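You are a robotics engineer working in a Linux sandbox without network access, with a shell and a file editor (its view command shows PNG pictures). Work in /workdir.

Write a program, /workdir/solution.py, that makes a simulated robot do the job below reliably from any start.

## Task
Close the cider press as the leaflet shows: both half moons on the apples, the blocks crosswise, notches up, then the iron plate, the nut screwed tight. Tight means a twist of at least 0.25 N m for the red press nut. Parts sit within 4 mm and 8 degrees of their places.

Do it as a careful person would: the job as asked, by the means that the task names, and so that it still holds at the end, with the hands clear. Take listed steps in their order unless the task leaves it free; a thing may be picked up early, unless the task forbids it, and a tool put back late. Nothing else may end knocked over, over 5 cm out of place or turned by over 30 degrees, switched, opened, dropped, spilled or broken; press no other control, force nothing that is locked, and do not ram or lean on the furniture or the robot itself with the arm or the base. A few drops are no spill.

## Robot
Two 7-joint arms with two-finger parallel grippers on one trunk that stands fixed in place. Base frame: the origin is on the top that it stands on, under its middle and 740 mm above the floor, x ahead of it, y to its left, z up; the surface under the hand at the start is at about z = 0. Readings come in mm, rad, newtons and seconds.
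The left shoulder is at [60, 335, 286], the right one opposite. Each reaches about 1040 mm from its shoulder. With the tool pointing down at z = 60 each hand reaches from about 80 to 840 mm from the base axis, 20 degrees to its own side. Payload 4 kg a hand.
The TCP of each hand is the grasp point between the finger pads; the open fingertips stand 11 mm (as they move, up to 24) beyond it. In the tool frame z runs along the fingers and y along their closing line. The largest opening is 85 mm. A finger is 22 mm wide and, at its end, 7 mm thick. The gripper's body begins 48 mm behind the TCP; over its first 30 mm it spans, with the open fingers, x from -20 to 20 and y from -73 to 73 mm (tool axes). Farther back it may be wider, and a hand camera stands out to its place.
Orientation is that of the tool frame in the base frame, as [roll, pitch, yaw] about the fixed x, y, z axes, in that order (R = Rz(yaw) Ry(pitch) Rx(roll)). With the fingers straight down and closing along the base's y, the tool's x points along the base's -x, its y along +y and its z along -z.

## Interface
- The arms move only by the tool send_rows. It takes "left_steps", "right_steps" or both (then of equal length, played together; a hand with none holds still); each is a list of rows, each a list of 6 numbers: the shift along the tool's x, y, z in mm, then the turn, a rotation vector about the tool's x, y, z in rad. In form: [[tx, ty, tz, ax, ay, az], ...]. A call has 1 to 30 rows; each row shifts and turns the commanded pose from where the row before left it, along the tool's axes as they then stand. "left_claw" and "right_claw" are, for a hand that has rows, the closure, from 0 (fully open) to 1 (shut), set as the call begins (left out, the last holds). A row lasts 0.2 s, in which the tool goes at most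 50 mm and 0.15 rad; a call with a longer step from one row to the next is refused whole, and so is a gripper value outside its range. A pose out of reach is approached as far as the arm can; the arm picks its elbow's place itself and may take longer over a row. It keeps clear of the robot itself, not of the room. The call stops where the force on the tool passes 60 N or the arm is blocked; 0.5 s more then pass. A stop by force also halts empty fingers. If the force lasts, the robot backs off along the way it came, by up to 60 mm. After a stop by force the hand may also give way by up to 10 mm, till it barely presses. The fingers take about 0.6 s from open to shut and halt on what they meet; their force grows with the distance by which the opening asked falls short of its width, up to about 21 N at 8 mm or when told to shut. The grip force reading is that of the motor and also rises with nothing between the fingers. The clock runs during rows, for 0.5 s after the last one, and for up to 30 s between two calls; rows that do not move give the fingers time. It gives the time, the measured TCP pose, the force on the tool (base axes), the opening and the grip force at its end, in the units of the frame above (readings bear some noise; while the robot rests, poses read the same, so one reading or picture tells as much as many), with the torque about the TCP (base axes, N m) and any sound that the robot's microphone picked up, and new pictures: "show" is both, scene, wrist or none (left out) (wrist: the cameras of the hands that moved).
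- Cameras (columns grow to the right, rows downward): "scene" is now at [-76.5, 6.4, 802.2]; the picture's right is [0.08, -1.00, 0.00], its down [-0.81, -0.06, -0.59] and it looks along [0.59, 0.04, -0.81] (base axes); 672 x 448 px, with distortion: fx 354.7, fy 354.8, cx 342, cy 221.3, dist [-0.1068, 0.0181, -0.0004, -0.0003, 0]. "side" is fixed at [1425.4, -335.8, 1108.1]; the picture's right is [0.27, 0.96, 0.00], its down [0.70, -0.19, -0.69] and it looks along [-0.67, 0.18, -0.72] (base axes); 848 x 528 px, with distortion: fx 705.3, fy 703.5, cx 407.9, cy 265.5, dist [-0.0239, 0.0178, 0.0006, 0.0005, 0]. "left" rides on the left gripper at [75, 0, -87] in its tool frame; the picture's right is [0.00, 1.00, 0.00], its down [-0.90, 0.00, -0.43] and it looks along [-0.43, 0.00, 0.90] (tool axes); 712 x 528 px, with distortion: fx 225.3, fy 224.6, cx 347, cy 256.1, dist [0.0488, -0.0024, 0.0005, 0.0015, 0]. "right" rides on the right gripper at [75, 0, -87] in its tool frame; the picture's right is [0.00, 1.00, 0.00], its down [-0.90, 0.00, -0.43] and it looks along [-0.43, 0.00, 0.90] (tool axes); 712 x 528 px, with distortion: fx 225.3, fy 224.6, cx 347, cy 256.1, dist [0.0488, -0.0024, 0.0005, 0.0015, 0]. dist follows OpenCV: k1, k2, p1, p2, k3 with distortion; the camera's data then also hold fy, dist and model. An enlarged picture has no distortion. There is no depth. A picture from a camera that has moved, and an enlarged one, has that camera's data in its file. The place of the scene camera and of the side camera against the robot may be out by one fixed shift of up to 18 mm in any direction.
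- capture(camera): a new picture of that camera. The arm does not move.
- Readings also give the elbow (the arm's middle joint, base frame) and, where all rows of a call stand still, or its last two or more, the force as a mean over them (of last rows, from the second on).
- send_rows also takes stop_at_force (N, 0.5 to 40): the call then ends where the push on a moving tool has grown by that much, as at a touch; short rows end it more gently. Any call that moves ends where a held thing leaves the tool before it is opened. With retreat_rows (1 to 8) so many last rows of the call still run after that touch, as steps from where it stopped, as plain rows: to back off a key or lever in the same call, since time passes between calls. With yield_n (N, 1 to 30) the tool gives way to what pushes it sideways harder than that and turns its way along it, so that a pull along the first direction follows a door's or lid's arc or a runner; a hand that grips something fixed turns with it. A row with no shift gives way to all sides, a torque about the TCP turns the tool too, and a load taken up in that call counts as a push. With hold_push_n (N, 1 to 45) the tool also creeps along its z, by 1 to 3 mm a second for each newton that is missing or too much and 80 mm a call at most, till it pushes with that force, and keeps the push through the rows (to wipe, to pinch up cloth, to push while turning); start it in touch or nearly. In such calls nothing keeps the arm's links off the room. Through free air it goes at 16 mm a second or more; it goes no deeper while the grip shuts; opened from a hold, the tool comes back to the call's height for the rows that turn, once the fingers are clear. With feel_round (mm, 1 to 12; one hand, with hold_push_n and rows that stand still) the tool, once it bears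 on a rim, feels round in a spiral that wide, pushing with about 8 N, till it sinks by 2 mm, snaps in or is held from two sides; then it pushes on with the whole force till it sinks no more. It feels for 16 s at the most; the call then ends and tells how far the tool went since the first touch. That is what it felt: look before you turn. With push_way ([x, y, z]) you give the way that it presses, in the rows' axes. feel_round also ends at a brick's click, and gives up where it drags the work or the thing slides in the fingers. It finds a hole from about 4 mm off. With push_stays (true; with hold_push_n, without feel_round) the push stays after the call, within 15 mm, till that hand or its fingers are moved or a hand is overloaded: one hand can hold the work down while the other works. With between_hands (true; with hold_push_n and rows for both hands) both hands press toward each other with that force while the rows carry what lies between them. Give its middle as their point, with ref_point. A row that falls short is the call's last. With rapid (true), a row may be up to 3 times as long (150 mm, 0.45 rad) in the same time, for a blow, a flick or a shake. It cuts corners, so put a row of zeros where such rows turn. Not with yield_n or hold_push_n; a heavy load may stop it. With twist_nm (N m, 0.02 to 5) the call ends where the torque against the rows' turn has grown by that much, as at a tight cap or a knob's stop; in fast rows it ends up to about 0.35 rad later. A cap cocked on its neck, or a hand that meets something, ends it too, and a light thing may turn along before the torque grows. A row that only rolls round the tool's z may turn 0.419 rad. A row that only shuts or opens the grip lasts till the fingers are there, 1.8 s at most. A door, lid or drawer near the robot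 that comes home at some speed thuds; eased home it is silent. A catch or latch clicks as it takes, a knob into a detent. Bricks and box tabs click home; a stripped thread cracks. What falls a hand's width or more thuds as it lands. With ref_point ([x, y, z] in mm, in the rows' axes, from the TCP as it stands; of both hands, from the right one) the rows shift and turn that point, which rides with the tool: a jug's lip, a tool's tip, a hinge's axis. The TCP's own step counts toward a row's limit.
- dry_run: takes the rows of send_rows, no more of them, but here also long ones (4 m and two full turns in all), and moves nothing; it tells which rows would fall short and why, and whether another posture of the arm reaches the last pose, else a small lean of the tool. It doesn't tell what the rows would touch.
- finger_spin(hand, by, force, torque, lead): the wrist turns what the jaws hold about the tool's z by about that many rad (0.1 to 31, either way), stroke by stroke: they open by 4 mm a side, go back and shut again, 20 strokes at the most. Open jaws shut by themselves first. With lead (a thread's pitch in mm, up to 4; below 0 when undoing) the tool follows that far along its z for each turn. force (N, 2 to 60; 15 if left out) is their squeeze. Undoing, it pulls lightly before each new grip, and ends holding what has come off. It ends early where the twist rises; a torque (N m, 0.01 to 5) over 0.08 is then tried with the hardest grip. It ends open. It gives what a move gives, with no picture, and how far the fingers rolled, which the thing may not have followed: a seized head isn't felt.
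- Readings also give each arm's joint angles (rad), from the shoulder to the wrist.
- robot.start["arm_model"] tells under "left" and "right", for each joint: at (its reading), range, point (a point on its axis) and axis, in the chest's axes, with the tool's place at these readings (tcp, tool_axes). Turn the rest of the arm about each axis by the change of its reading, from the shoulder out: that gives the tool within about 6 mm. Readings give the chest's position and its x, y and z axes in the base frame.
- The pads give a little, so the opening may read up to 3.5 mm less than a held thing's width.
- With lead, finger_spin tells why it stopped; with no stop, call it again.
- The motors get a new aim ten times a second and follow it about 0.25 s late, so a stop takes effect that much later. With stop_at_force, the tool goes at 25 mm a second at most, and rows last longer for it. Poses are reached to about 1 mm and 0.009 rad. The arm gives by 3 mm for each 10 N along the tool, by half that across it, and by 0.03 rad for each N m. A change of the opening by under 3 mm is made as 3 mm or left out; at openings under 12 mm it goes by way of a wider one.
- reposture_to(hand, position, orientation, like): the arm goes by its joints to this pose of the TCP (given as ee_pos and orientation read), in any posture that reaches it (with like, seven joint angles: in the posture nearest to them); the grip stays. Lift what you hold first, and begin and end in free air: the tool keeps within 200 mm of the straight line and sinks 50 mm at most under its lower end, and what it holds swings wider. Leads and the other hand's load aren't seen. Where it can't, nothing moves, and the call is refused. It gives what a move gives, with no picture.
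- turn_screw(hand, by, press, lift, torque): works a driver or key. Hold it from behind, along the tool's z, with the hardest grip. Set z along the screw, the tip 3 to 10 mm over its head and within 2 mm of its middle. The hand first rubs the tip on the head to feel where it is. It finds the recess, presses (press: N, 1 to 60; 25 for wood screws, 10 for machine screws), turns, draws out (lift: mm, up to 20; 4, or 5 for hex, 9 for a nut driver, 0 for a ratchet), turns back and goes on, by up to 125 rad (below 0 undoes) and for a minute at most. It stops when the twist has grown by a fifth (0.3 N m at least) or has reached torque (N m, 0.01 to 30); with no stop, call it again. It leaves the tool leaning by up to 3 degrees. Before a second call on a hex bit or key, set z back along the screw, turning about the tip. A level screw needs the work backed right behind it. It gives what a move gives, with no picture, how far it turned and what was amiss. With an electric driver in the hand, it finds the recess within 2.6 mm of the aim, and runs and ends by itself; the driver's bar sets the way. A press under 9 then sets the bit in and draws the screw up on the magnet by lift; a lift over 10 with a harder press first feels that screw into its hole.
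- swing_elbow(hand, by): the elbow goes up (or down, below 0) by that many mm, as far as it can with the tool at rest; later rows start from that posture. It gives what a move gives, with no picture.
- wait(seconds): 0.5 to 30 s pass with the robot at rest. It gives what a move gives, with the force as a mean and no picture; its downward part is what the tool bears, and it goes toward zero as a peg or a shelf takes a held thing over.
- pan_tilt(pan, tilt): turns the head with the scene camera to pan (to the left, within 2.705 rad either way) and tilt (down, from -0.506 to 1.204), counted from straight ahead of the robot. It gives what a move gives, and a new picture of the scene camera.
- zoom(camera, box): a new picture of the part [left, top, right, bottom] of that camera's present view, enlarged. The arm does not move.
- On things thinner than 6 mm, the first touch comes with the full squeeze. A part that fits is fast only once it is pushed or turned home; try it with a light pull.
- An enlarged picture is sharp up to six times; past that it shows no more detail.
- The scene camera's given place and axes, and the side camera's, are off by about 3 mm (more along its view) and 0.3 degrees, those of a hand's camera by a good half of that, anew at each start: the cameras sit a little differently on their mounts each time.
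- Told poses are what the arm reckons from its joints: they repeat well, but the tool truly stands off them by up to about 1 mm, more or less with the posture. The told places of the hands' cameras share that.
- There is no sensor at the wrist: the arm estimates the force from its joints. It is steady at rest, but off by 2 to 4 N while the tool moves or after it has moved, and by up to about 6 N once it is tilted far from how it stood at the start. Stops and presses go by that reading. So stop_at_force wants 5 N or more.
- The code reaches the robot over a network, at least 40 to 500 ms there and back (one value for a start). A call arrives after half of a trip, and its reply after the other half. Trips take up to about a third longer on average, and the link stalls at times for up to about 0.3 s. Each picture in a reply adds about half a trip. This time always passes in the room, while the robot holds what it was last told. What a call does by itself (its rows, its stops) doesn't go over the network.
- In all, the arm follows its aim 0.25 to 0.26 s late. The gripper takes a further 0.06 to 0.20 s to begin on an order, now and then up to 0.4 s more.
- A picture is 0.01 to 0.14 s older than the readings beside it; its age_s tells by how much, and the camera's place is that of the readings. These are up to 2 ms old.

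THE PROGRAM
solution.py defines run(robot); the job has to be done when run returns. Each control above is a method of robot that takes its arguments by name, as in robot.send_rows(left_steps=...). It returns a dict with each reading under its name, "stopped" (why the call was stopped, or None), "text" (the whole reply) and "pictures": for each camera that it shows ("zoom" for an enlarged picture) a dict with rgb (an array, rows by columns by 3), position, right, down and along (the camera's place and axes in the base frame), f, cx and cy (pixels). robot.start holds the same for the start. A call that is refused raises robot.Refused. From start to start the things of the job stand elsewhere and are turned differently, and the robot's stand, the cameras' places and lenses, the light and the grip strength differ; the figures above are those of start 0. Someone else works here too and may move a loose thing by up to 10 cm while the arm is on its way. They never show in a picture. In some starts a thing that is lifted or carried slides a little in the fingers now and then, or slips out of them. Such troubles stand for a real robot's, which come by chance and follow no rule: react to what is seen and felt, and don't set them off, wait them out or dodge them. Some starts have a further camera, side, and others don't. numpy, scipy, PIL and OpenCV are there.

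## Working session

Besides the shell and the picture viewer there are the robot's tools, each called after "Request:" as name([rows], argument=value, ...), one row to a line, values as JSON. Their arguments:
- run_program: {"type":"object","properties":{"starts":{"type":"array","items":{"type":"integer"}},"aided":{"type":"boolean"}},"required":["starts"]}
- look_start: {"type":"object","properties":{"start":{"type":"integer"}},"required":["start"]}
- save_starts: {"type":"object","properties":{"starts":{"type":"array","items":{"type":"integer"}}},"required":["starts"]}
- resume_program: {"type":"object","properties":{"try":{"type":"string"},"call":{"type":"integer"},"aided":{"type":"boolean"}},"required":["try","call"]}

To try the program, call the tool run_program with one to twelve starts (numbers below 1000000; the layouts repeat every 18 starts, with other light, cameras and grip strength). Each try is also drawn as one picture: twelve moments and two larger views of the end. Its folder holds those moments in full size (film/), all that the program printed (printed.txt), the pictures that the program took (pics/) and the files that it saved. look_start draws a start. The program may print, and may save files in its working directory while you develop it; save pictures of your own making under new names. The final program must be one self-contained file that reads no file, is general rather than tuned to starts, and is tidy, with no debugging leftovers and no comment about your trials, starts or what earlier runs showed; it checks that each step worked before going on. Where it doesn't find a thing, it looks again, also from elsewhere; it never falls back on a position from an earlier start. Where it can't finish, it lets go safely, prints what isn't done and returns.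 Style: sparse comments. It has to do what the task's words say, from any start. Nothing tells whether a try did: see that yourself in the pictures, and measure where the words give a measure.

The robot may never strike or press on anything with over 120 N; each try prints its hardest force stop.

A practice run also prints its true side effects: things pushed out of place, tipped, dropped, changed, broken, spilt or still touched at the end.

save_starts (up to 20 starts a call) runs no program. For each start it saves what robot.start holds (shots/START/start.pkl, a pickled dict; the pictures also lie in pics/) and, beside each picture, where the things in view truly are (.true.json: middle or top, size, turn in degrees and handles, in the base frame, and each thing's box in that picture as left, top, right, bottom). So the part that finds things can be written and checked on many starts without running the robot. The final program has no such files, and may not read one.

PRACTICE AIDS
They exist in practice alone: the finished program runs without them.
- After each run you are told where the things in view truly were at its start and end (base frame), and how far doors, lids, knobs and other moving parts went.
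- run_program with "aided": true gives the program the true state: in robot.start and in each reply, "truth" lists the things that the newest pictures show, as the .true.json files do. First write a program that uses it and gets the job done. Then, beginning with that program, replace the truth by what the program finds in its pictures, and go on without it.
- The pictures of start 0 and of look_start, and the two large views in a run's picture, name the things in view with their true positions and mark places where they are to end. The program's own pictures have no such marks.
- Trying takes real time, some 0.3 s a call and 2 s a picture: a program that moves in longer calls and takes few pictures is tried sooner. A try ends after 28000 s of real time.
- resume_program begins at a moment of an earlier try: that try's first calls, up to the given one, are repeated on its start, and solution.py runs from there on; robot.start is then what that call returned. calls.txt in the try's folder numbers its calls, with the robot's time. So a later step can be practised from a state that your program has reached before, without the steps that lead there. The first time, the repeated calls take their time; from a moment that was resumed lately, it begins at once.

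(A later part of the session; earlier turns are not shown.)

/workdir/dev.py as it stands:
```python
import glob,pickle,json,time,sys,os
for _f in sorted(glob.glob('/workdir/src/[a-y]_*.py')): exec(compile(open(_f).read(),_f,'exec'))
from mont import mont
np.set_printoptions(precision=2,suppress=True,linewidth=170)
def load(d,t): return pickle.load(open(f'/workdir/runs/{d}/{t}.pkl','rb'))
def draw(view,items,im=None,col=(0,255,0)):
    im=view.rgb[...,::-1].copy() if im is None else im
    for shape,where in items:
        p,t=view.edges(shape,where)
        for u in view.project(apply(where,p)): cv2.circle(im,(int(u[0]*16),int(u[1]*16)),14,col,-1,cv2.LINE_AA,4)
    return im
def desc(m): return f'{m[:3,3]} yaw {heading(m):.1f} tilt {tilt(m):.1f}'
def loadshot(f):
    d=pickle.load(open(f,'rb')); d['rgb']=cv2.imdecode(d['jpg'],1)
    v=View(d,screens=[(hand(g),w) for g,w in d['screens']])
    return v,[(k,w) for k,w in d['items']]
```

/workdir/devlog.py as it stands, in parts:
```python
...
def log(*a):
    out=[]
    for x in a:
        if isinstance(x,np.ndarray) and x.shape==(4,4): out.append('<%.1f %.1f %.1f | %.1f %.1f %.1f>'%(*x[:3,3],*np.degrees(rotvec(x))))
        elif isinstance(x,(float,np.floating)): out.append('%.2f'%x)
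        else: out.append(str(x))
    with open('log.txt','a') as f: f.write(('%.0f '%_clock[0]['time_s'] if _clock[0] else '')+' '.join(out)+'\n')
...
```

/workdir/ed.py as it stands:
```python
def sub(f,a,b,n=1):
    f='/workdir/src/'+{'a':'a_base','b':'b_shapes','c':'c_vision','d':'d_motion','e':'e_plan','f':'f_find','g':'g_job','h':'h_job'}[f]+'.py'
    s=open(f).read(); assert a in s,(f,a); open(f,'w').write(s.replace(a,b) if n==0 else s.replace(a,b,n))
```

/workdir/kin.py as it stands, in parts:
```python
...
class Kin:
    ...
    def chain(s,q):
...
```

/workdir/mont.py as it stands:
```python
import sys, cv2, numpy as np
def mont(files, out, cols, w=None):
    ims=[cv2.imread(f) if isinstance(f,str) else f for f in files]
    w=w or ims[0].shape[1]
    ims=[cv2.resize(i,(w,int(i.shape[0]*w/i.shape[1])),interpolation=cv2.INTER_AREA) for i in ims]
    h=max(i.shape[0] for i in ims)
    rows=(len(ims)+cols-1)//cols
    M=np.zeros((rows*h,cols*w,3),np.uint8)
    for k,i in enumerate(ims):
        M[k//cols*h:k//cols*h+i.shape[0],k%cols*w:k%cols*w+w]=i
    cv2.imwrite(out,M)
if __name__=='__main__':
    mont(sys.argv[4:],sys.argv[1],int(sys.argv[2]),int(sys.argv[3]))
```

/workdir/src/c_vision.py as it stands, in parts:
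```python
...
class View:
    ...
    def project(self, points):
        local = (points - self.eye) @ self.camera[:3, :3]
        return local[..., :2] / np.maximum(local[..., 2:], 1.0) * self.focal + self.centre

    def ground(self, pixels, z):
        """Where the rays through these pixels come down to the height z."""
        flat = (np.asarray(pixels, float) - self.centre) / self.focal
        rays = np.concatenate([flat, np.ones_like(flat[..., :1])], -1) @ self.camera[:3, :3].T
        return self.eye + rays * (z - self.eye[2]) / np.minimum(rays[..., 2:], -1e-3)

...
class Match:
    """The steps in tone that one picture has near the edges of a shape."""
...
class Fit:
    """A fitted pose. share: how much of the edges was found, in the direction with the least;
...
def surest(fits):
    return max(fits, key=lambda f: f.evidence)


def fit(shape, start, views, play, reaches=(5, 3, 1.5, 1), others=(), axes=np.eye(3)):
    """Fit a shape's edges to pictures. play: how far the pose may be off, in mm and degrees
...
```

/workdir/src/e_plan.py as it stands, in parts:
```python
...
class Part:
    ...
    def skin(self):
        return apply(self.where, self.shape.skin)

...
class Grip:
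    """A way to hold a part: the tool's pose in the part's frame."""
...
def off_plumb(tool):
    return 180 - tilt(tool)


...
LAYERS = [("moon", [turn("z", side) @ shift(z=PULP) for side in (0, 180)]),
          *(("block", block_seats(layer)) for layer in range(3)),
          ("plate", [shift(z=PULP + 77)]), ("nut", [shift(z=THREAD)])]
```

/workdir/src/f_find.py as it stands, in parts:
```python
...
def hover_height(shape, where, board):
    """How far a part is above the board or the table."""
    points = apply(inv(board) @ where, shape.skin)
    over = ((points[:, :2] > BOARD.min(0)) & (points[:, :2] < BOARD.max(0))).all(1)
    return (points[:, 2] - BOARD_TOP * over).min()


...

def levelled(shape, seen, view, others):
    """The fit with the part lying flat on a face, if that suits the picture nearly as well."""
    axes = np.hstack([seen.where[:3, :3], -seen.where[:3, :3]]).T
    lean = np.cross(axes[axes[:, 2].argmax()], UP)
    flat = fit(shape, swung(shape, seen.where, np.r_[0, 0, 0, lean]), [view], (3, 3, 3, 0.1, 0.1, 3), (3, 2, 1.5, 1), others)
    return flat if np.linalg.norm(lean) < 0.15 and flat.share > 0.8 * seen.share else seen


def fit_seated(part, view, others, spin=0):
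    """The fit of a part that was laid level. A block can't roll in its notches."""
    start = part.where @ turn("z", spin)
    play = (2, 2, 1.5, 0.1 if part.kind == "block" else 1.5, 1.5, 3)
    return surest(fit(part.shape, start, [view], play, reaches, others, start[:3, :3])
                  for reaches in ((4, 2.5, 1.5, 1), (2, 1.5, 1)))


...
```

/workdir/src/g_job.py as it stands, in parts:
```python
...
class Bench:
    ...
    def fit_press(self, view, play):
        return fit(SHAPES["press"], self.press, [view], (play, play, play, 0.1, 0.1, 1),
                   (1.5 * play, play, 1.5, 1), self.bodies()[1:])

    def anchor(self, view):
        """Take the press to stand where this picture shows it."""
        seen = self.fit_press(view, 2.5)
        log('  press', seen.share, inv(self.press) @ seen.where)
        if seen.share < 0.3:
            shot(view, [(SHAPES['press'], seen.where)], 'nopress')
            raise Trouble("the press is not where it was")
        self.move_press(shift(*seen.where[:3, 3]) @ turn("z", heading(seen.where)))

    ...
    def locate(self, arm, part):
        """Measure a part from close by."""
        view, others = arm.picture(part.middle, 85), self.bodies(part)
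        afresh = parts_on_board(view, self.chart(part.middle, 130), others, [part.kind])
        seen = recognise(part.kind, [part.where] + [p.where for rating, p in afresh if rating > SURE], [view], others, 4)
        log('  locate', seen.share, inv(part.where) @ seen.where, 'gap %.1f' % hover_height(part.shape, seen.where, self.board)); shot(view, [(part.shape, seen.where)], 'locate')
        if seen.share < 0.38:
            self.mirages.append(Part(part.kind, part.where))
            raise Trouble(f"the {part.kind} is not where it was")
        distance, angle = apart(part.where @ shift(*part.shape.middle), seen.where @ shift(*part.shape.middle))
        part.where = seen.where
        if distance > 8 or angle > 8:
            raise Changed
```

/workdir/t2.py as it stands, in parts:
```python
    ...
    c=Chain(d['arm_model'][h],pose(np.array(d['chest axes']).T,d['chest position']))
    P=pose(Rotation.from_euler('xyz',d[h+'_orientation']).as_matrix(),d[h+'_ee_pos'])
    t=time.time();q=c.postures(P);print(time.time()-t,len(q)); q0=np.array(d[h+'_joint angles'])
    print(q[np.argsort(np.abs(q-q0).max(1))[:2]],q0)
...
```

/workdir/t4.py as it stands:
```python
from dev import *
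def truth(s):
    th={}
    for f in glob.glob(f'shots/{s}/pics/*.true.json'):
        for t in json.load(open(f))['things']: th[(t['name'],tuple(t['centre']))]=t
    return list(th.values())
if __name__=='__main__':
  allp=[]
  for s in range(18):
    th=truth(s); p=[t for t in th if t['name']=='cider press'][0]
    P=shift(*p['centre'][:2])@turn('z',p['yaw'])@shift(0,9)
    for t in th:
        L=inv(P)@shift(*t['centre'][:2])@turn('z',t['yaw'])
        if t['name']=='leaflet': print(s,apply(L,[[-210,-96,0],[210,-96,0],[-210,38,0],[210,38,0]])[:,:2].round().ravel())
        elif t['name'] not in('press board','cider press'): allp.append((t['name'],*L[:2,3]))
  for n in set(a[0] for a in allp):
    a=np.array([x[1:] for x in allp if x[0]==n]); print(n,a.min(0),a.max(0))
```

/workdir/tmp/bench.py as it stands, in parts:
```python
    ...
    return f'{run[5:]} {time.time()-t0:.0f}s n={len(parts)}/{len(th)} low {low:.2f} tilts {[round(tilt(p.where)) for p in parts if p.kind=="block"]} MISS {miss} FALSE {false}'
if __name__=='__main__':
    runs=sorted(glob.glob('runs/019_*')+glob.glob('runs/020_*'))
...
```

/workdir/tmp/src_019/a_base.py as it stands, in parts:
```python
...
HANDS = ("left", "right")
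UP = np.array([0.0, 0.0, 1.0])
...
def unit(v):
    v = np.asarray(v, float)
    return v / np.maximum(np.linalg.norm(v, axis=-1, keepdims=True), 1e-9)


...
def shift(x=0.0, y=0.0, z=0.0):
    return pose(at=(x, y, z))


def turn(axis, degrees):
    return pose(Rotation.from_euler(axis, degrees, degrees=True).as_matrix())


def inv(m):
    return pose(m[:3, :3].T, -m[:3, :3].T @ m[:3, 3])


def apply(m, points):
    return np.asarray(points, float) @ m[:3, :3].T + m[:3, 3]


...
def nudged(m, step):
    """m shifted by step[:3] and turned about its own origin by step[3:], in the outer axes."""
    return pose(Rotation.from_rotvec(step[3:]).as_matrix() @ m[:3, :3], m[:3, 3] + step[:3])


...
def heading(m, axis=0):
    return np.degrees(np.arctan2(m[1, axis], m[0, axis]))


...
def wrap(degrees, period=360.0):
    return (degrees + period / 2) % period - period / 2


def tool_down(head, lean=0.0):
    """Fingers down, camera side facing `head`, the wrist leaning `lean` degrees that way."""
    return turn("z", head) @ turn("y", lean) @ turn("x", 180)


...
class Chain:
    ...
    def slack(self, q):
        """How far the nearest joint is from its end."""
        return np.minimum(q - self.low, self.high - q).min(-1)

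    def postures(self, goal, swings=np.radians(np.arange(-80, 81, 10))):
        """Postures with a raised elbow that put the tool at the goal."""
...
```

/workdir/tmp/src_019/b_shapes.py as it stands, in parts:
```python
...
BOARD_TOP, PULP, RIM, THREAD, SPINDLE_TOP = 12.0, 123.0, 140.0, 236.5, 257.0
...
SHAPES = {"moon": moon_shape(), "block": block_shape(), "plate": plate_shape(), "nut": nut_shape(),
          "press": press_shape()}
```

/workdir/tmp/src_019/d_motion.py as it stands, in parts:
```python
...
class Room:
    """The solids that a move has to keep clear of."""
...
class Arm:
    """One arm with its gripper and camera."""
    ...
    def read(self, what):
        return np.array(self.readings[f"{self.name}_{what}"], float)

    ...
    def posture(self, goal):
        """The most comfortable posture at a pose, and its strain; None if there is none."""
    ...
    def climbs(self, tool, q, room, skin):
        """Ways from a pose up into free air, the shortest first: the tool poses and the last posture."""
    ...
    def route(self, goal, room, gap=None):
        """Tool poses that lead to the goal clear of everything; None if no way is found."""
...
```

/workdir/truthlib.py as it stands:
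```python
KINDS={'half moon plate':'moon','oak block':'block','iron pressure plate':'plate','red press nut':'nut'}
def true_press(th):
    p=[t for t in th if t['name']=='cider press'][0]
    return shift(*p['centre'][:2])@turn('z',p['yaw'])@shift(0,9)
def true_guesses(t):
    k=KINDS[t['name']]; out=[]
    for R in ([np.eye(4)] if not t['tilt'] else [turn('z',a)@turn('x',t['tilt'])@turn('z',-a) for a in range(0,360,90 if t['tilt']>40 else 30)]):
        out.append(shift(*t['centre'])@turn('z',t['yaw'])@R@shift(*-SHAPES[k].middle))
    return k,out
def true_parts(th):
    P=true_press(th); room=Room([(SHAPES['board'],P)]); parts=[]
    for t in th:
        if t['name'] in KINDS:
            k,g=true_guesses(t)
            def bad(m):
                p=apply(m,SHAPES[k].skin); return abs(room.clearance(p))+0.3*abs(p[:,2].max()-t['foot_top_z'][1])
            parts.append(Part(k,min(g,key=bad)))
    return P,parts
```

```bash
cd /workdir && cat > /tmp/e.py <<'EOF'
import re
from ed import sub
s=open('/workdir/src/f_find.py').read()
a=s.index('def levelled('); b=s.index('def fit_seated(')
new='''def levelled(seen, view, others, board):
    """A block's fit without its slight roll, which the edges hardly tell, if that suits them nearly as well."""
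    shape, roll = SHAPES["block"], wrap(np.degrees(np.arctan2(*seen.where[2, 1:3])), 90)
    if abs(roll) > 7.5 or abs(seen.where[2, 0]) > 0.5:
        return seen
    flat = seen.where @ turn("x", -roll)
    top = 12 * np.round(flat[2, :3] * (0, 1, 1))
    pixel, at = view.project(apply(seen.where, top)), apply(flat, top)
    starts = [shift(*view.ground(pixel, at[2] - fall) - at) @ flat
              for fall in (0, np.clip(hover_height(shape, flat, board), -4, 4))]
    best = surest(fit(shape, start, [view], (3, 3, 1, 0.1, 2, 3), (2, 1.5, 1), others, turn("z", heading(flat))[:3, :3])
                  for start in starts)
    return best if best.share > 0.8 * seen.share else seen


'''
open('/workdir/src/f_find.py','w').write(s[:a]+new+s[b:])
EOF
./py /tmp/e.py 2>&1 || PYTHONPATH=/workdir python3 /tmp/e.py
cat py; cat > tmp/d6.py <<'EOF'
from dev import *
import re
out=[]
for run in sorted(glob.glob('runs/020_*')):
    L=open(run+'/log.txt').read()
    m=re.search(r'press \[.*?\] \S+ <(\S+) (\S+) (\S+) \| (\S+) (\S+) (\S+)>',L)
    import pickle
    pl=sorted(glob.glob(run+'/s*_placed.pkl'))
    board=[w for k,w in pickle.load(open(pl[0],'rb'))['items'] if k=='press'][0].copy(); board[2,3]=0
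    for f in sorted(glob.glob(run+'/s*_locate.pkl')):
        v,items=loadshot(f); k,w=items[0]
        if k!='block': continue
        s=SHAPES[k]
        free=Fit(w,[Match(v,s,w,1)])
        lv=levelled(free,v,[],board)
        r=lambda w: wrap(np.degrees(np.arctan2(*w[2,1:3])),90)
        print(f[5:-11],'free %.2f roll %5.1f pitch %5.1f hov %4.1f'%(free.share,r(w),np.degrees(np.arcsin(w[2,0])),hover_height(s,w,board)),'' if lv is free else '| lev %.2f (%.2f) pitch %5.1f hov %4.1f dxy %.1f'%(lv.share,lv.share/free.share,np.degrees(np.arcsin(lv.where[2,0])),hover_height(s,lv.where,board),np.hypot(*(lv.where-w)[:2,3])))
EOF
./py tmp/d6.py > tmp/o3; wc -l tmp/o3; grep -vc lev tmp/o3; grep -v lev tmp/o3; awk '{r=$5<0?-$5:$5; if (r>2.5) print}' tmp/o3 | grep lev
```

```text
#!/bin/bash
cd /workdir; PYTHONPATH=/workdir:$PYTHONPATH exec python3 "$@"
188 tmp/o3
13
020_start10/s090 free 0.57 roll  -7.7 pitch -89.3 hov  0.0 
020_start10/s091 free 0.49 roll  -2.7 pitch -89.5 hov -0.5 
020_start10/s199 free 0.30 roll  15.0 pitch   4.1 hov -2.0 
020_start10/s258 free 0.45 roll  -6.4 pitch -14.6 hov -13.3 
020_start10/s398 free 0.28 roll -23.4 pitch -13.5 hov -5.1 
020_start10/s469 free 0.03 roll -16.9 pitch  -2.9 hov -15.8 
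020_start12/s062 free 0.50 roll  -4.3 pitch  86.5 hov -2.3 
020_start12/s063 free 0.46 roll  -1.2 pitch  88.0 hov -1.7 
020_start12/s064 free 0.48 roll  -8.2 pitch  87.9 hov -0.8 
020_start16/s060 free 0.52 roll  43.3 pitch  89.8 hov -0.8 
020_start16/s061 free 0.56 roll  -3.3 pitch  89.4 hov -0.1 
020_start2/s052 free 0.61 roll -16.9 pitch  -8.2 hov -4.3 
020_start2/s053 free 0.50 roll -22.4 pitch  -3.7 hov -3.2 
020_start1/s022 free 0.60 roll   3.4 pitch  -2.3 hov -1.4 | lev 0.62 (1.02) pitch  -2.3 hov -0.7 dxy 0.5
020_start1/s028 free 0.66 roll  -2.9 pitch  -2.4 hov -0.9 | lev 0.67 (1.02) pitch  -2.3 hov -0.6 dxy 0.5
020_start1/s029 free 0.60 roll   3.0 pitch  -2.2 hov -1.2 | lev 0.62 (1.04) pitch  -2.2 hov -0.6 dxy 0.5
020_start1/s035 free 0.61 roll   4.5 pitch  -1.8 hov -1.3 | lev 0.64 (1.05) pitch  -1.7 hov -0.3 dxy 0.7
020_start1/s040 free 0.62 roll   3.5 pitch  -2.0 hov -1.5 | lev 0.63 (1.02) pitch  -1.9 hov -0.6 dxy 0.6
020_start1/s041 free 0.67 roll  -4.9 pitch  -9.8 hov -0.7 | lev 0.69 (1.03) pitch  -9.8 hov -1.0 dxy 0.8
020_start1/s048 free 0.61 roll  -4.2 pitch   2.2 hov -2.8 | lev 0.63 (1.04) pitch   2.1 hov -1.8 dxy 0.6
020_start1/s053 free 0.67 roll  -3.8 pitch   2.8 hov -1.7 | lev 0.68 (1.03) pitch   2.6 hov -1.0 dxy 0.6
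020_start1/s056 free 0.66 roll   3.6 pitch   2.9 hov  0.7 | lev 0.68 (1.03) pitch   2.7 hov  0.2 dxy 0.5
020_start10/s023 free 0.59 roll   3.1 pitch   1.9 hov -0.6 | lev 0.60 (1.02) pitch   1.9 hov  0.0 dxy 0.5
020_start10/s030 free 0.58 roll  -6.2 pitch   2.1 hov -1.3 | lev 0.63 (1.08) pitch   1.9 hov  0.1 dxy 0.9
020_start10/s045 free 0.59 roll  -4.2 pitch  -1.6 hov -1.0 | lev 0.61 (1.04) pitch  -1.4 hov  0.1 dxy 0.6
020_start10/s050 free 0.56 roll  -4.2 pitch  -1.1 hov -1.1 | lev 0.60 (1.05) pitch  -1.2 hov -0.4 dxy 0.7
020_start10/s056 free 0.54 roll  -3.6 pitch  -0.3 hov -0.8 | lev 0.56 (1.03) pitch  -0.2 hov  0.0 dxy 0.6
020_start10/s062 free 0.37 roll   5.7 pitch   8.1 hov  0.3 | lev 0.36 (0.98) pitch   8.3 hov  1.2 dxy 1.1
020_start10/s074 free 0.37 roll   5.9 pitch  22.6 hov -19.0 | lev 0.36 (0.98) pitch  22.6 hov -18.0 dxy 1.2
020_start10/s086 free 0.55 roll  -3.6 pitch  -0.3 hov  0.2 | lev 0.58 (1.06) pitch  -0.3 hov  0.8 dxy 0.7
020_start10/s096 free 0.32 roll   5.7 pitch   4.7 hov -2.2 | lev 0.36 (1.11) pitch   4.4 hov -0.9 dxy 1.1
020_start10/s215 free 0.30 roll  -3.1 pitch   4.0 hov 193.4 | lev 0.37 (1.25) pitch   4.2 hov 193.9 dxy 0.6
020_start10/s259 free 0.37 roll  -3.2 pitch  10.9 hov -9.8 | lev 0.34 (0.93) pitch  10.8 hov -9.1 dxy 0.7
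020_start10/s289 free 0.32 roll  -3.4 pitch  19.6 hov -8.3 | lev 0.26 (0.83) pitch  19.6 hov -7.6 dxy 0.7
020_start10/s343 free 0.34 roll  -3.5 pitch   4.5 hov 13.6 | lev 0.35 (1.04) pitch   4.5 hov 10.4 dxy 0.9
020_start11/s023 free 0.62 roll  -3.3 pitch   2.2 hov -1.3 | lev 0.64 (1.02) pitch   2.2 hov -0.6 dxy 0.5
020_start11/s029 free 0.59 roll   4.5 pitch  -1.7 hov -1.1 | lev 0.61 (1.03) pitch  -1.5 hov -0.1 dxy 0.8
020_start11/s034 free 0.55 roll   3.4 pitch   1.9 hov -0.7 | lev 0.55 (1.00) pitch   1.8 hov  0.1 dxy 0.5
020_start11/s041 free 0.61 roll   3.5 pitch  -1.4 hov -1.1 | lev 0.62 (1.03) pitch  -1.2 hov -0.2 dxy 0.5
020_start11/s047 free 0.61 roll  -5.3 pitch  -2.5 hov -3.0 | lev 0.64 (1.06) pitch  -2.4 hov -1.8 dxy 0.8
020_start11/s049 free 0.65 roll   2.7 pitch   0.1 hov -1.6 | lev 0.67 (1.03) pitch   0.3 hov -1.2 dxy 0.4
020_start11/s056 free 0.62 roll  -4.6 pitch  -2.1 hov -1.5 | lev 0.65 (1.04) pitch  -1.9 hov -0.3 dxy 0.7
020_start12/s026 free 0.65 roll  -3.4 pitch  -2.0 hov -0.5 | lev 0.65 (1.01) pitch  -2.1 hov -1.2 dxy 0.6
020_start12/s033 free 0.63 roll  -3.0 pitch  -2.2 hov -1.2 | lev 0.65 (1.03) pitch  -2.2 hov -0.6 dxy 0.5
020_start12/s038 free 0.61 roll  -4.5 pitch  -2.4 hov -1.1 | lev 0.62 (1.02) pitch  -2.4 hov -0.1 dxy 0.7
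020_start12/s044 free 0.66 roll   3.1 pitch   2.3 hov -2.8 | lev 0.67 (1.02) pitch   2.2 hov -2.2 dxy 0.5
020_start12/s046 free 0.60 roll   3.6 pitch   1.3 hov -1.7 | lev 0.62 (1.03) pitch   1.1 hov -0.7 dxy 0.6
020_start12/s052 free 0.62 roll  -3.2 pitch   1.5 hov -1.6 | lev 0.64 (1.04) pitch   1.3 hov -0.8 dxy 0.4
020_start12/s057 free 0.60 roll   3.8 pitch   1.2 hov -0.6 | lev 0.64 (1.06) pitch   0.9 hov  0.2 dxy 0.8
020_start12/s059 free 0.60 roll   5.5 pitch  -0.3 hov -1.5 | lev 0.63 (1.05) pitch  -0.1 hov -0.4 dxy 1.1
020_start12/s067 free 0.56 roll   3.7 pitch   1.1 hov -1.7 | lev 0.58 (1.03) pitch   1.2 hov -1.1 dxy 0.5
020_start13/s022 free 0.54 roll  -4.2 pitch   5.3 hov  0.2 | lev 0.55 (1.02) pitch   5.4 hov -0.6 dxy 0.8
020_start13/s028 free 0.63 roll  -4.3 pitch  -3.0 hov -2.0 | lev 0.64 (1.02) pitch  -3.0 hov -1.1 dxy 0.7
020_start13/s034 free 0.53 roll  -3.9 pitch   4.1 hov  0.6 | lev 0.55 (1.02) pitch   4.1 hov -0.0 dxy 0.6
020_start13/s041 free 0.58 roll  -2.9 pitch   2.3 hov -1.3 | lev 0.59 (1.01) pitch   2.3 hov -0.7 dxy 0.5
020_start13/s047 free 0.56 roll   4.0 pitch  -1.8 hov -0.9 | lev 0.57 (1.02) pitch  -1.7 hov  0.0 dxy 0.6
020_start13/s053 free 0.61 roll  -2.8 pitch   2.3 hov -1.4 | lev 0.61 (1.00) pitch   2.3 hov -0.8 dxy 0.4
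020_start14/s023 free 0.58 roll  -5.8 pitch  -2.3 hov -2.1 | lev 0.62 (1.07) pitch  -2.2 hov -0.9 dxy 0.9
020_start15/s023 free 0.55 roll  -4.8 pitch   2.8 hov -2.5 | lev 0.58 (1.06) pitch   2.3 hov -1.1 dxy 0.7
020_start15/s029 free 0.59 roll   4.2 pitch  -1.9 hov -0.9 | lev 0.60 (1.02) pitch  -1.7 hov  0.0 dxy 0.6
020_start15/s034 free 0.56 roll   2.7 pitch  -1.7 hov -0.7 | lev 0.57 (1.01) pitch  -1.6 hov -0.1 dxy 0.5
020_start15/s035 free 0.60 roll  -4.0 pitch   2.3 hov -1.6 | lev 0.61 (1.02) pitch   2.3 hov -0.8 dxy 0.7
020_start15/s041 free 0.64 roll  -4.3 pitch  13.7 hov -1.8 | lev 0.65 (1.01) pitch  13.6 hov -0.9 dxy 0.7
020_start15/s060 free 0.58 roll   3.4 pitch  -1.2 hov -0.8 | lev 0.59 (1.02) pitch  -1.1 hov -0.1 dxy 0.6
020_start15/s066 free 0.63 roll   2.6 pitch   2.1 hov -1.8 | lev 0.63 (1.01) pitch   2.0 hov -1.1 dxy 0.5
020_start15/s080 free 0.59 roll  -4.1 pitch  -1.8 hov -1.5 | lev 0.61 (1.04) pitch  -1.7 hov -0.6 dxy 0.6
020_start16/s030 free 0.60 roll   3.5 pitch  -2.4 hov -2.0 | lev 0.61 (1.02) pitch  -2.4 hov -1.2 dxy 0.6
020_start16/s036 free 0.63 roll  -3.9 pitch  -2.8 hov -1.6 | lev 0.64 (1.02) pitch  -2.8 hov -0.7 dxy 0.7
020_start16/s037 free 0.64 roll   2.7 pitch  -1.7 hov -1.6 | lev 0.65 (1.01) pitch  -1.7 hov -1.0 dxy 0.5
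020_start16/s038 free 0.63 roll  -2.7 pitch  -1.7 hov -1.7 | lev 0.65 (1.02) pitch  -1.7 hov -1.1 dxy 0.4
020_start16/s043 free 0.65 roll  -3.1 pitch   2.4 hov -1.8 | lev 0.67 (1.02) pitch   2.3 hov -1.0 dxy 0.5
020_start16/s044 free 0.63 roll   2.9 pitch   2.0 hov -1.6 | lev 0.64 (1.02) pitch   2.0 hov -0.9 dxy 0.4
020_start16/s050 free 0.62 roll  -4.8 pitch  -2.2 hov -1.9 | lev 0.63 (1.02) pitch  -2.1 hov -0.7 dxy 0.8
020_start16/s055 free 0.66 roll  -2.9 pitch  -2.9 hov -1.4 | lev 0.67 (1.01) pitch  -2.9 hov -1.6 dxy 0.4
020_start16/s076 free 0.53 roll  -3.2 pitch  -0.6 hov  0.1 | lev 0.57 (1.08) pitch  -0.6 hov  0.6 dxy 0.5
020_start16/s087 free 0.65 roll  -3.7 pitch  -2.0 hov -1.3 | lev 0.66 (1.01) pitch  -1.9 hov -1.0 dxy 0.6
020_start16/s098 free 0.55 roll  -4.4 pitch   0.4 hov -0.9 | lev 0.61 (1.12) pitch   0.3 hov  0.1 dxy 0.7
020_start16/s109 free 0.61 roll  -3.1 pitch  -2.8 hov -1.1 | lev 0.62 (1.02) pitch  -2.7 hov -1.1 dxy 0.5
020_start16/s120 free 0.64 roll  -3.4 pitch  -2.1 hov -1.8 | lev 0.66 (1.02) pitch  -2.0 hov -1.6 dxy 0.5
020_start16/s131 free 0.56 roll  -3.0 pitch  -0.7 hov  0.2 | lev 0.58 (1.05) pitch  -0.7 hov  0.6 dxy 0.5
020_start16/s142 free 0.49 roll  -4.0 pitch  -0.6 hov  0.1 | lev 0.55 (1.11) pitch  -0.6 hov  0.7 dxy 0.6
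020_start17/s023 free 0.60 roll   3.0 pitch   2.2 hov -0.5 | lev 0.61 (1.01) pitch   2.1 hov -0.4 dxy 0.5
020_start17/s028 free 0.60 roll  -3.4 pitch  -2.6 hov -1.7 | lev 0.61 (1.01) pitch  -2.7 hov -1.1 dxy 0.5
020_start17/s034 free 0.61 roll  -3.7 pitch   1.9 hov -1.1 | lev 0.64 (1.05) pitch   1.9 hov -0.3 dxy 0.6
020_start17/s040 free 0.55 roll   2.6 pitch   0.8 hov  1.1 | lev 0.56 (1.02) pitch   0.7 hov  1.7 dxy 0.4
020_start17/s041 free 0.57 roll  -3.3 pitch  -1.9 hov -1.2 | lev 0.58 (1.01) pitch  -1.7 hov -0.4 dxy 0.5
020_start17/s047 free 0.60 roll   3.4 pitch   2.0 hov -1.4 | lev 0.61 (1.02) pitch   1.9 hov -0.7 dxy 0.5
020_start17/s052 free 0.63 roll  -2.7 pitch   2.0 hov -2.0 | lev 0.64 (1.02) pitch   2.0 hov -1.5 dxy 0.5
020_start2/s022 free 0.63 roll  -3.4 pitch  -2.0 hov -1.8 | lev 0.65 (1.02) pitch  -2.1 hov -1.2 dxy 0.6
020_start2/s029 free 0.59 roll  -3.4 pitch  -3.5 hov -2.2 | lev 0.61 (1.04) pitch  -3.1 hov -1.3 dxy 0.5
020_start2/s034 free 0.57 roll  -3.2 pitch   2.9 hov -5.7 | lev 0.58 (1.02) pitch   3.1 hov -5.3 dxy 0.3
020_start2/s041 free 0.59 roll  -4.8 pitch   2.0 hov -1.6 | lev 0.61 (1.04) pitch   2.0 hov -0.6 dxy 0.8
020_start2/s047 free 0.59 roll  -4.7 pitch   1.6 hov -1.5 | lev 0.63 (1.05) pitch   1.6 hov -0.6 dxy 0.7
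020_start2/s068 free 0.64 roll   3.7 pitch  -0.7 hov -1.8 | lev 0.66 (1.02) pitch  -0.6 hov -1.1 dxy 0.5
020_start3/s022 free 0.60 roll  -3.5 pitch  -2.8 hov -1.8 | lev 0.61 (1.02) pitch  -3.0 hov -1.4 dxy 0.6
020_start3/s028 free 0.66 roll  -2.8 pitch  -3.5 hov -2.3 | lev 0.67 (1.02) pitch  -3.4 hov -1.5 dxy 0.5
020_start3/s036 free 0.59 roll   4.6 pitch  -1.4 hov -1.0 | lev 0.61 (1.04) pitch  -1.3 hov  0.1 dxy 0.8
020_start3/s042 free 0.56 roll  -3.7 pitch   1.9 hov -1.0 | lev 0.56 (1.01) pitch   1.7 hov  0.0 dxy 0.6
020_start3/s048 free 0.61 roll  -4.1 pitch  -3.2 hov -1.4 | lev 0.63 (1.03) pitch  -3.1 hov -0.5 dxy 0.7
020_start3/s054 free 0.64 roll   2.6 pitch  -2.3 hov -2.4 | lev 0.65 (1.01) pitch  -2.4 hov -1.9 dxy 0.4
020_start3/s055 free 0.65 roll  -2.9 pitch   2.1 hov -1.5 | lev 0.66 (1.02) pitch   2.1 hov -1.6 dxy 0.5
020_start9/s022 free 0.62 roll   5.0 pitch  -1.5 hov -1.9 | lev 0.64 (1.03) pitch  -1.6 hov -0.9 dxy 0.8
020_start9/s023 free 0.61 roll   3.8 pitch  -2.0 hov -1.7 | lev 0.62 (1.01) pitch  -1.9 hov -0.8 dxy 0.6
020_start9/s030 free 0.67 roll   3.8 pitch   2.1 hov -1.9 | lev 0.68 (1.02) pitch   1.9 hov -0.9 dxy 0.6
020_start9/s036 free 0.63 roll  -5.8 pitch   2.1 hov -2.4 | lev 0.66 (1.05) pitch   1.9 hov -1.0 dxy 0.8
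020_start9/s041 free 0.64 roll  -3.9 pitch  -3.2 hov -1.5 | lev 0.65 (1.02) pitch  -3.1 hov -0.6 dxy 0.7
020_start9/s048 free 0.62 roll   4.3 pitch  -1.7 hov -1.7 | lev 0.63 (1.03) pitch  -1.5 hov -0.7 dxy 0.6
020_start9/s049 free 0.63 roll   4.3 pitch   2.8 hov -2.2 | lev 0.66 (1.04) pitch   2.7 hov -1.2 dxy 0.7
020_start9/s056 free 0.64 roll   3.1 pitch  -1.5 hov -1.6 | lev 0.65 (1.02) pitch  -1.4 hov -0.9 dxy 0.5
020_start9/s061 free 0.62 roll  -3.1 pitch   2.8 hov -3.9 | lev 0.63 (1.02) pitch   2.7 hov -3.3 dxy 0.5
```

```bash
cd /workdir && cat > tmp/d7.py <<'EOF'
from dev import *
import re
def lev2(seen, view, others, board):
    shape = SHAPES["block"]
    axes = np.hstack([seen.where[:3, :3], -seen.where[:3, :3]]).T
    face = axes[axes[:, 2].argmax()]
    if face[2]<np.cos(np.radians(8)) or abs(seen.where[2,0])>0.08: return seen
    flat = nudged(seen.where, np.r_[0, 0, 0, np.cross(face, UP)])
    pixel, at = view.project(seen.where[:3,3]+12*face), flat[:3,3]+12*UP
    starts = [shift(*view.ground(pixel, at[2] - fall) - at) @ flat
              for fall in (0, np.clip(hover_height(shape, flat, board), -4, 4))]
    best = surest(fit(shape, start, [view], (3, 3, 1, 0.1, 0.1, 3), (2, 1.5, 1), others)
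                  for start in starts)
    return best
R=[]
for run in sorted(glob.glob('runs/020_*')):
    import pickle
    pl=sorted(glob.glob(run+'/s*_placed.pkl'))
    board=[w for k,w in pickle.load(open(pl[0],'rb'))['items'] if k=='press'][0].copy(); board[2,3]=0
    for f in sorted(glob.glob(run+'/s*_locate.pkl')):
        v,items=loadshot(f); k,w=items[0]
        if k!='block': continue
        s=SHAPES[k]
        free=Fit(w,[Match(v,s,w,1)])
        if free.share<0.4: continue
        lv=levelled(free,v,[],board); l2=lev2(free,v,[],board)
        if l2 is free: continue
        R.append((lv.share/free.share,l2.share/free.share,np.degrees(np.arcsin(w[2,0])),hover_height(s,l2.where,board),np.hypot(*(l2.where-lv.where)[:2,3]),(l2.where-lv.where)[2,3]))
        if l2.share<0.85*free.share: print(f,np.array(R[-1]))
R=np.array(R); print(len(R)); print(np.percentile(R,[0,5,25,50,75,95,100],axis=0))
EOF
./py tmp/d7.py
```

```text
runs/020_start13/s029_locate.pkl [ 1.01  0.72 -2.52  1.58  0.31  0.24]
runs/020_start16/s055_locate.pkl [ 1.01  0.84 -2.93 -0.19  0.42 -0.56]
160
[[ 0.96  0.72 -3.54 -1.26  0.01 -2.52]
 [ 1.    0.88 -2.79 -0.43  0.03 -1.84]
 [ 1.01  0.92 -1.97 -0.16  0.13 -1.34]
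 [ 1.02  0.96 -0.94 -0.06  0.22 -1.02]
 [ 1.02  0.99  1.93  0.02  0.35 -0.56]
 [ 1.06  1.03  2.61  0.21  0.61  0.08]
 [ 1.12  1.13  4.05  2.38  1.04  2.31]]
```

```bash
cd /workdir && cat > /tmp/e.py <<'EOF'
from ed import sub
s=open('/workdir/src/f_find.py').read()
a=s.index('def levelled('); b=s.index('def fit_seated(')
new='''def levelled(seen, view, others, board):
    """A block's fit without a slight lean, which its edges hardly tell, if they suit it nearly as well."""
    shape, axes = SHAPES["block"], np.hstack([seen.where[:3, 1:3], -seen.where[:3, 1:3]]).T
    face = axes[axes[:, 2].argmax()]
    if face[2] < 0.99 or abs(seen.where[2, 0]) > 0.08:
        return seen
    flat = nudged(seen.where, np.r_[0, 0, 0, np.cross(face, UP)])
    pixel, top = view.project(seen.where[:3, 3] + 12 * face), flat[:3, 3] + 12 * UP
    starts = [shift(*view.ground(pixel, top[2] - fall) - top) @ flat
              for fall in (0, np.clip(hover_height(shape, flat, board), -4, 4))]
    best = surest(fit(shape, start, [view], (3, 3, 1, 0.1, 0.1, 3), (2, 1.5, 1), others) for start in starts)
    return best if best.share > 0.8 * seen.share else seen


'''
open('/workdir/src/f_find.py','w').write(s[:a]+new+s[b:])
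sub('g','''[view], others, 4)
''','''[view], others, 4)
        if part.kind == "block":
            seen = levelled(seen, view, others, self.board)
''')
sub('g','''        seen = self.fit_press(view, 2.5)
''','''        seen = self.fit_press(view, 2.5)
        if seen.share < 0.4:
            seen = surest([seen, self.fit_press(view, 6)])
''')
EOF
./py /tmp/e.py; ./lg 020_start15 560 720; ./lg 019_start6 | grep -B8 -A6 "no clear"; ./lg 020_start10 | grep -B5 -A3 "no clear" | tail -30
```

```text
568   locate 0.58 <-0.4 -1.1 -0.4 | 4.7 1.6 0.2> gap -0.8
578   locate 0.57 <0.0 -0.7 0.3 | -3.5 0.2 -0.2> gap -0.1
589   at None <-0.1 -0.1 -0.9 | 0.4 -0.2 0.2> [-0.1 -1.  -1. ]
591   shut 23.90 22.1 [-0.1 -1.1 -0.9]
593   hold 0.57 <0.3 -1.0 1.0 | -0.2 0.0 0.4> gap 23.90
602   hold 0.49 <0.5 -0.2 1.4 | -0.0 -2.0 0.1> gap 23.90
606   hold 0.59 <0.5 0.2 0.1 | -0.0 -1.8 -0.3> gap 23.90
612   down 0.50 None <0.1 0.2 -1.1 | 0.0 0.4 0.1> [-1.7 -2.2  1.2]
617   PLACED 0.56 <0.3 0.4 -0.0 | 0.0 0.3 0.3>
617 BLOCK left True cost 2.46 area 316 [749.08 -81.07  23.02] tilt 2 lean 16/15
623     lagged [2.97 0.45]
633   locate 0.64 <0.8 -0.3 1.7 | 4.0 -3.0 0.7> gap -1.8
643   locate 0.63 <-0.2 -1.0 -0.2 | -4.1 -0.1 0.1> gap -1.9
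653   at None <-0.2 0.0 -0.3 | -0.0 -0.0 0.4> [0.4 1.8 0.9]
654   shut 23.90 21.8 [0.2 1.8 1.1]
657   hold 0.63 <-1.4 -0.4 2.4 | -0.3 3.0 0.1> gap 23.90
657 TROUBLE the left arm finds no clear way
664   hold 0.64 <-0.5 -0.1 0.8 | -0.1 0.8 -0.0> gap 23.90
666   down 0.50 row 4 (left hand): the held thing left the tool <4.2 -0.3 -21.3 | 0.2 -0.1 -0.1> [ 1.4  0.6 -1.6]
666 TROUBLE the block slipped out
666 LOST block [ 140.26 -182.48   67.87]
677 press [ 500.55 -102.18   -0.07] 0.54 <500.9 -102.7 -0.9 | -0.0 0.0 7.3>
680   stack block 0.44 <-0.1 -0.2 0.1 | 0.0 0.3 -0.2>
680   stack block 0.54 <0.4 0.1 0.0 | -0.0 0.1 -0.3>
680   stack block 0.55 <-0.6 0.4 0.0 | -0.0 -0.2 -0.4>
708 survey 7 [('p', 0.61, 1), ('b', 0.57, 2), ('n', 0.47, 6)] rest []
708 BLOCK left True cost 1.52 area 332 [502.01 105.07  24.69] tilt 2 lean 2/0
716   locate 0.61 <0.1 -0.8 0.3 | -3.7 3.3 0.2> gap -1.5
773   stack block 0.32 <0.2 -0.1 0.0 | 0.0 -0.0 -0.1>
798 survey 7 [('b', 0.69, 90), ('p', 0.63, 0), ('n', 0.48, 5)] rest []
798 BLOCK right False cost 13.20 area 296 [ 579.15 -283.41   25.46] tilt 90 lean 31/60
813   locate 0.68 <-1.4 0.6 -0.7 | -3.8 -0.0 1.1> gap -0.3
819   locate 0.71 <0.1 0.3 0.9 | 4.1 -0.1 -1.8> gap -0.9
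826   at None <-0.2 -0.7 0.5 | 0.1 0.3 0.0> [-3.7  0.2 -1.1]
828   shut 24.00 29.5 [-3.7  0.3 -1.1]
831   hold 0.65 <0.4 0.4 -0.2 | 0.1 -0.4 -0.1> gap 24.00
831 TROUBLE the right arm finds no clear way
847   hold 0.68 <0.2 0.1 -0.1 | -0.1 -0.1 -0.1> gap 24.00
851   down 0.50 None <0.9 0.3 -0.8 | -0.1 -0.2 -0.0> [ 1.3 -1.7 -1. ]
860 press [ 502.24 -114.2     0.  ] 0.63 <502.7 -114.3 -0.8 | 0.0 -0.0 7.8>
862   stack block 0.54 <0.5 -0.2 0.0 | -0.0 -0.1 -0.1>
862   stack block 0.50 <-0.7 0.0 0.0 | -0.0 -0.1 0.3>
862   stack block 0.48 <0.8 -0.5 0.1 | 0.0 0.1 -0.1>
2544   closer block (9, 34) [(0.16, array([255., -27.,  21.]))]
2544 survey 7 [('p', 0.67, 0), ('n', 0.54, 2), ('b', 0.42, 166)] rest [('b', 0.32), ('b', 0.32), ('b', 0.37), ('b', 0.31), ('b', 0.3), ('b', 0.31), ('b', 0.51), ('b', 0.46), ('b', 0.46)]
2544 BLOCK left False cost 11.92 area 308 [ 587.59 -140.63   23.4 ] tilt 166 lean 50/45
2581   locate 0.03 <24.9 -2.2 15.1 | -3.2 -0.0 0.6> gap -15.8
2581 TROUBLE the block is not where it was
2581 TROUBLE the left arm finds no clear way
2581 TROUBLE the left arm finds no clear way
2581 TROUBLE the left arm finds no clear way
2591 END False 7
```

```bash
cd /workdir && ls shots | head -30; ls runs/020_start15 | head -100 | tr '\n' ' '; grep -n -E ' 65[0-9]\.| 66[0-4]\.' runs/020_start15/calls.txt | cut -c1-250; cat tmp/p2.py | head -40
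```

```text
0
1
10
11
12
13
14
15
16
17
2
3
4
5
6
7
8
9
calls.txt film film.png log.txt pics printed.txt s001_press.jpg s001_press.pkl s002_tile.jpg s002_tile.pkl s003_tile.jpg s003_tile.pkl s004_tile.jpg s004_tile.pkl s005_tile.jpg s005_tile.pkl s006_tile.jpg s006_tile.pkl s007_tile.jpg s007_tile.pkl s008_tile.jpg s008_tile.pkl s009_tile.jpg s009_tile.pkl s010_locate.jpg s010_locate.pkl s011_locate.jpg s011_locate.pkl s012_hold.jpg s012_hold.pkl s013_hold.jpg s013_hold.pkl s014_hold.jpg s014_hold.pkl s015_placed.jpg s015_placed.pkl s016_locate.jpg s016_locate.pkl s017_locate.jpg s017_locate.pkl s018_hold.jpg s018_hold.pkl s019_hold.jpg s019_hold.pkl s020_hold.jpg s020_hold.pkl s021_placed.jpg s021_placed.pkl s022_locate.jpg s022_locate.pkl s023_locate.jpg s023_locate.pkl s024_hold.jpg s024_hold.pkl s025_hold.jpg s025_hold.pkl s026_hold.jpg s026_hold.pkl s027_placed.jpg s027_placed.pkl s028_locate.jpg s028_locate.pkl s029_locate.jpg s029_locate.pkl s030_hold.jpg s030_hold.pkl s031_hold.jpg s031_hold.pkl s032_hold.jpg s032_hold.pkl s033_placed.jpg s033_placed.pkl s034_locate.jpg s034_locate.pkl s035_locate.jpg s035_locate.pkl s036_locate.jpg s036_locate.pkl s037_hold.jpg s037_hold.pkl s038_hold.jpg s038_hold.pkl s039_hold.jpg s039_hold.pkl s040_placed.jpg s040_placed.pkl s041_locate.jpg s041_locate.pkl s042_locate.jpg s042_locate.pkl s043_hold.jpg s043_hold.pkl s044_hold.jpg s044_hold.pkl s045_hold.jpg s045_hold.pkl s046_placed.jpg s046_placed.pkl s047_locate.jpg s047_locate.pkl 335:335 650.5 s send_rows
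336:336 652.7 s send_rows
337:337 654.1 s send_rows
338:338 655.7 s send_rows
339:339 656.8 s wait
340:340 656.9 s zoom
341:341 662.5 s send_rows
342:342 663.6 s wait
343:343 663.7 s zoom
344:344 664.8 s send_rows
from dev import *
from t4 import truth
exec(open('truthlib.py').read())
for s,kind in ((6,'block'),(16,'block'),(4,'block'),(0,'nut'),(4,'nut'),(15,'nut'),(16,'nut'),(17,'nut')):
    st=pickle.load(open(f'shots/{s}/start.pkl','rb'))
    arms=[Arm(h,None,st) for h in HANDS]; arms[0].other,arms[1].other=arms[1],arms[0]
    P,loose=true_parts(truth(s)); fixed=[(SHAPES[k],P) for k in('press','board','leaflet')]
    part=max([p for p in loose if p.kind==kind],key=lambda p:p.middle[0])
    print(s,kind,desc(part.where),desc(inv(P)@part.where),[a.chain.shoulder for a in arms],arms[0].chain.upper+arms[0].chain.fore,arms[0].chain.hand)
    pl=Planner(arms,fixed,[part]); room=pl.room(part)
    seen=set()
    for g in GRIPS:
        T=part.where@g.tool
        if g.kind==kind and off_plumb(T)<62:
            for a in arms:
                span=np.linalg.norm(T[:3,3]-a.chain.hand*T[:3,2]-a.chain.shoulder)
                if a.spans(T) and (span<a.chain.upper+a.chain.fore-4):
                    q,stn=a.posture(T); c=pl.taking(a,part,part.where,g)[0]
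                    key=(a.name,round(off_plumb(T)),c<99)
                    if key in seen: continue
                    seen.add(key)
                    print('  ',a.name,'%.0f span %.0f strain %.1f clear %.1f %.1f cost %.1f'%(off_plumb(T),span,stn,room.clearance(apply(T,hand(g.width).skin)),room.clearance(apply(T,hand(g.width+16).skin)),c), a.arm_clearance(q[None],room,True) if q is not None else '')
```

```bash
cd /workdir && cat > tmp/r1.py <<'EOF'
from dev import *
def setup(run,s,before):
    st=dict(pickle.load(open(f'shots/{s}/start.pkl','rb')))
    arms=[Arm(h,None,st) for h in HANDS]; arms[0].other,arms[1].other=arms[1],arms[0]
    stack=[];P=None
    for f in sorted(glob.glob(f'runs/{run}/s*_placed.pkl')):
        if int(f.split('/')[-1][1:4])<before:
            it=pickle.load(open(f,'rb'))['items']; stack.append(Part(*it[0])); P=it[1][1]
    return st,arms,stack,P
def put(st,arm,T,gap):
    q,_=arm.posture(T)
    st[arm.name+'_ee_pos']=T[:3,3]; st[arm.name+'_orientation']=Rotation.from_matrix(T[:3,:3]).as_euler('xyz'); st[arm.name+'_finger_gap']=gap
    if q is None: print('no posture'); q=arm.chain.postures(T); print(len(q)); q=q[arm.chain.slack(q).argmax()]
    st[arm.name+'_joint angles']=q
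if __name__=='__main__':
    L=[l for l in open('runs/020_start15/log.txt') if l.startswith(('62','63','64','65','66'))]; print(''.join(L))
    hs=sorted(glob.glob('runs/020_start15/s*_hold.pkl'))
    for f in hs:
        d=pickle.load(open(f,'rb')); w=d['items'][0][1]
        if np.hypot(w[0,3]-749,w[1,3]+81)<15: break
    print(f); n=int(f.split('/')[-1][1:4])
    st,arms,stack,P=setup('020_start15',15,n)
    gap,T=d['screens'][0]; arm=arms[0]
    put(st,arms[1],shift(400,-560,420)@tool_down(0),60); put(st,arm,T,gap)
    arm.grip=Grip('block',inv(w)@T,24)
    room=Room([(SHAPES[k],P) for k in('press','board','leaflet')]+[p.body for p in stack])
    print(len(stack),desc(T),off_plumb(T),arm.joints)
    for seat in LAYERS[3][1]:
      for spin in (0,180):
        target=P@seat@turn('z',spin)
        top=shift(z=SPINDLE_TOP+14-apply(target,SHAPES['block'].skin)[:,2].min())@target
        o=shift(*10*unit((target[:3,3]-P[:3,3])*(1,1,0)))
        goal=o@top@arm.grip.tool
        q,s=arm.posture(goal)
        print(desc(goal),s, arm.posture(target@arm.grip.tool)[1],arm.posture(shift(z=70)@target@arm.grip.tool)[1])
        if q is None: continue
        print(' ups',[len(a) for a,_ in arm.climbs(T,arm.joints,room,arm.skin())],'downs',[len(a) for a,_ in arm.climbs(goal,q,room,arm.skin())], arm.route(goal,room) is not None)
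EOF
./py tmp/r1.py
```

```text
622     travel right 16 None [3.18 0.55] dq [ 0.43  0.    0.6   0.03 -0.14  0.01  0.14]
623     lagged [2.97 0.45]
632     travel left 33 None [0.64 0.25] dq [-0.02  0.   -0.06 -0.01  0.07  0.   -0.03]
633   locate 0.64 <0.8 -0.3 1.7 | 4.0 -3.0 0.7> gap -1.8
643   locate 0.63 <-0.2 -1.0 -0.2 | -4.1 -0.1 0.1> gap -1.9
653   at None <-0.2 0.0 -0.3 | -0.0 -0.0 0.4> [0.4 1.8 0.9]
654   shut 23.90 21.8 [0.2 1.8 1.1]
657   hold 0.63 <-1.4 -0.4 2.4 | -0.3 3.0 0.1> gap 23.90
657 TROUBLE the left arm finds no clear way
662     travel left 22 None [0.72 0.19] dq [-0.26  0.06 -0.49 -0.01  0.41  0.   -0.32]
664   hold 0.64 <-0.5 -0.1 0.8 | -0.1 0.8 -0.0> gap 23.90
666   down 0.50 stopped in row 4 (left hand): the held thing left the tool; the commanded pose is now the measured one <4.2 -0.3 -21.3 | 0.2 -0.1 -0.1> [ 1.4  0.6 -1.6]
666 TROUBLE the block slipped out
666 LOST block [ 140.26 -182.48   67.87]

runs/020_start15/s068_hold.pkl
7 [720.9 -49.5  83.5] yaw -47.1 tilt 167.1 12.87278081204201 [ 0.5   1.17 -0.    0.62 -0.05  1.14  0.33]
[554.86 -99.79 303.71] yaw -136.5 tilt 168.0 inf 6.061944807166518e-05 1.298929693211888
[ 495.7  -156.9   303.71] yaw 43.5 tilt 168.0 inf 5.380954903793031e-05 0.6253107097783394
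[ 446.24 -104.58  303.71] yaw 43.5 tilt 168.0 2.7774733406230226e-05 1.8692497667306838e-06 2.6423381809622128e-05
 ups [1, 2, 4, 6, 9, 13, 18] downs [1, 2, 4, 6, 9, 13] True
[505.4  -47.47 303.71] yaw -136.5 tilt 168.0 7.107913729129231e-06 2.502210240910564e-05 1.617036008374392e-05
 ups [1, 2, 4, 6, 9, 13, 18] downs [1, 2, 4, 6, 9, 13] True
```

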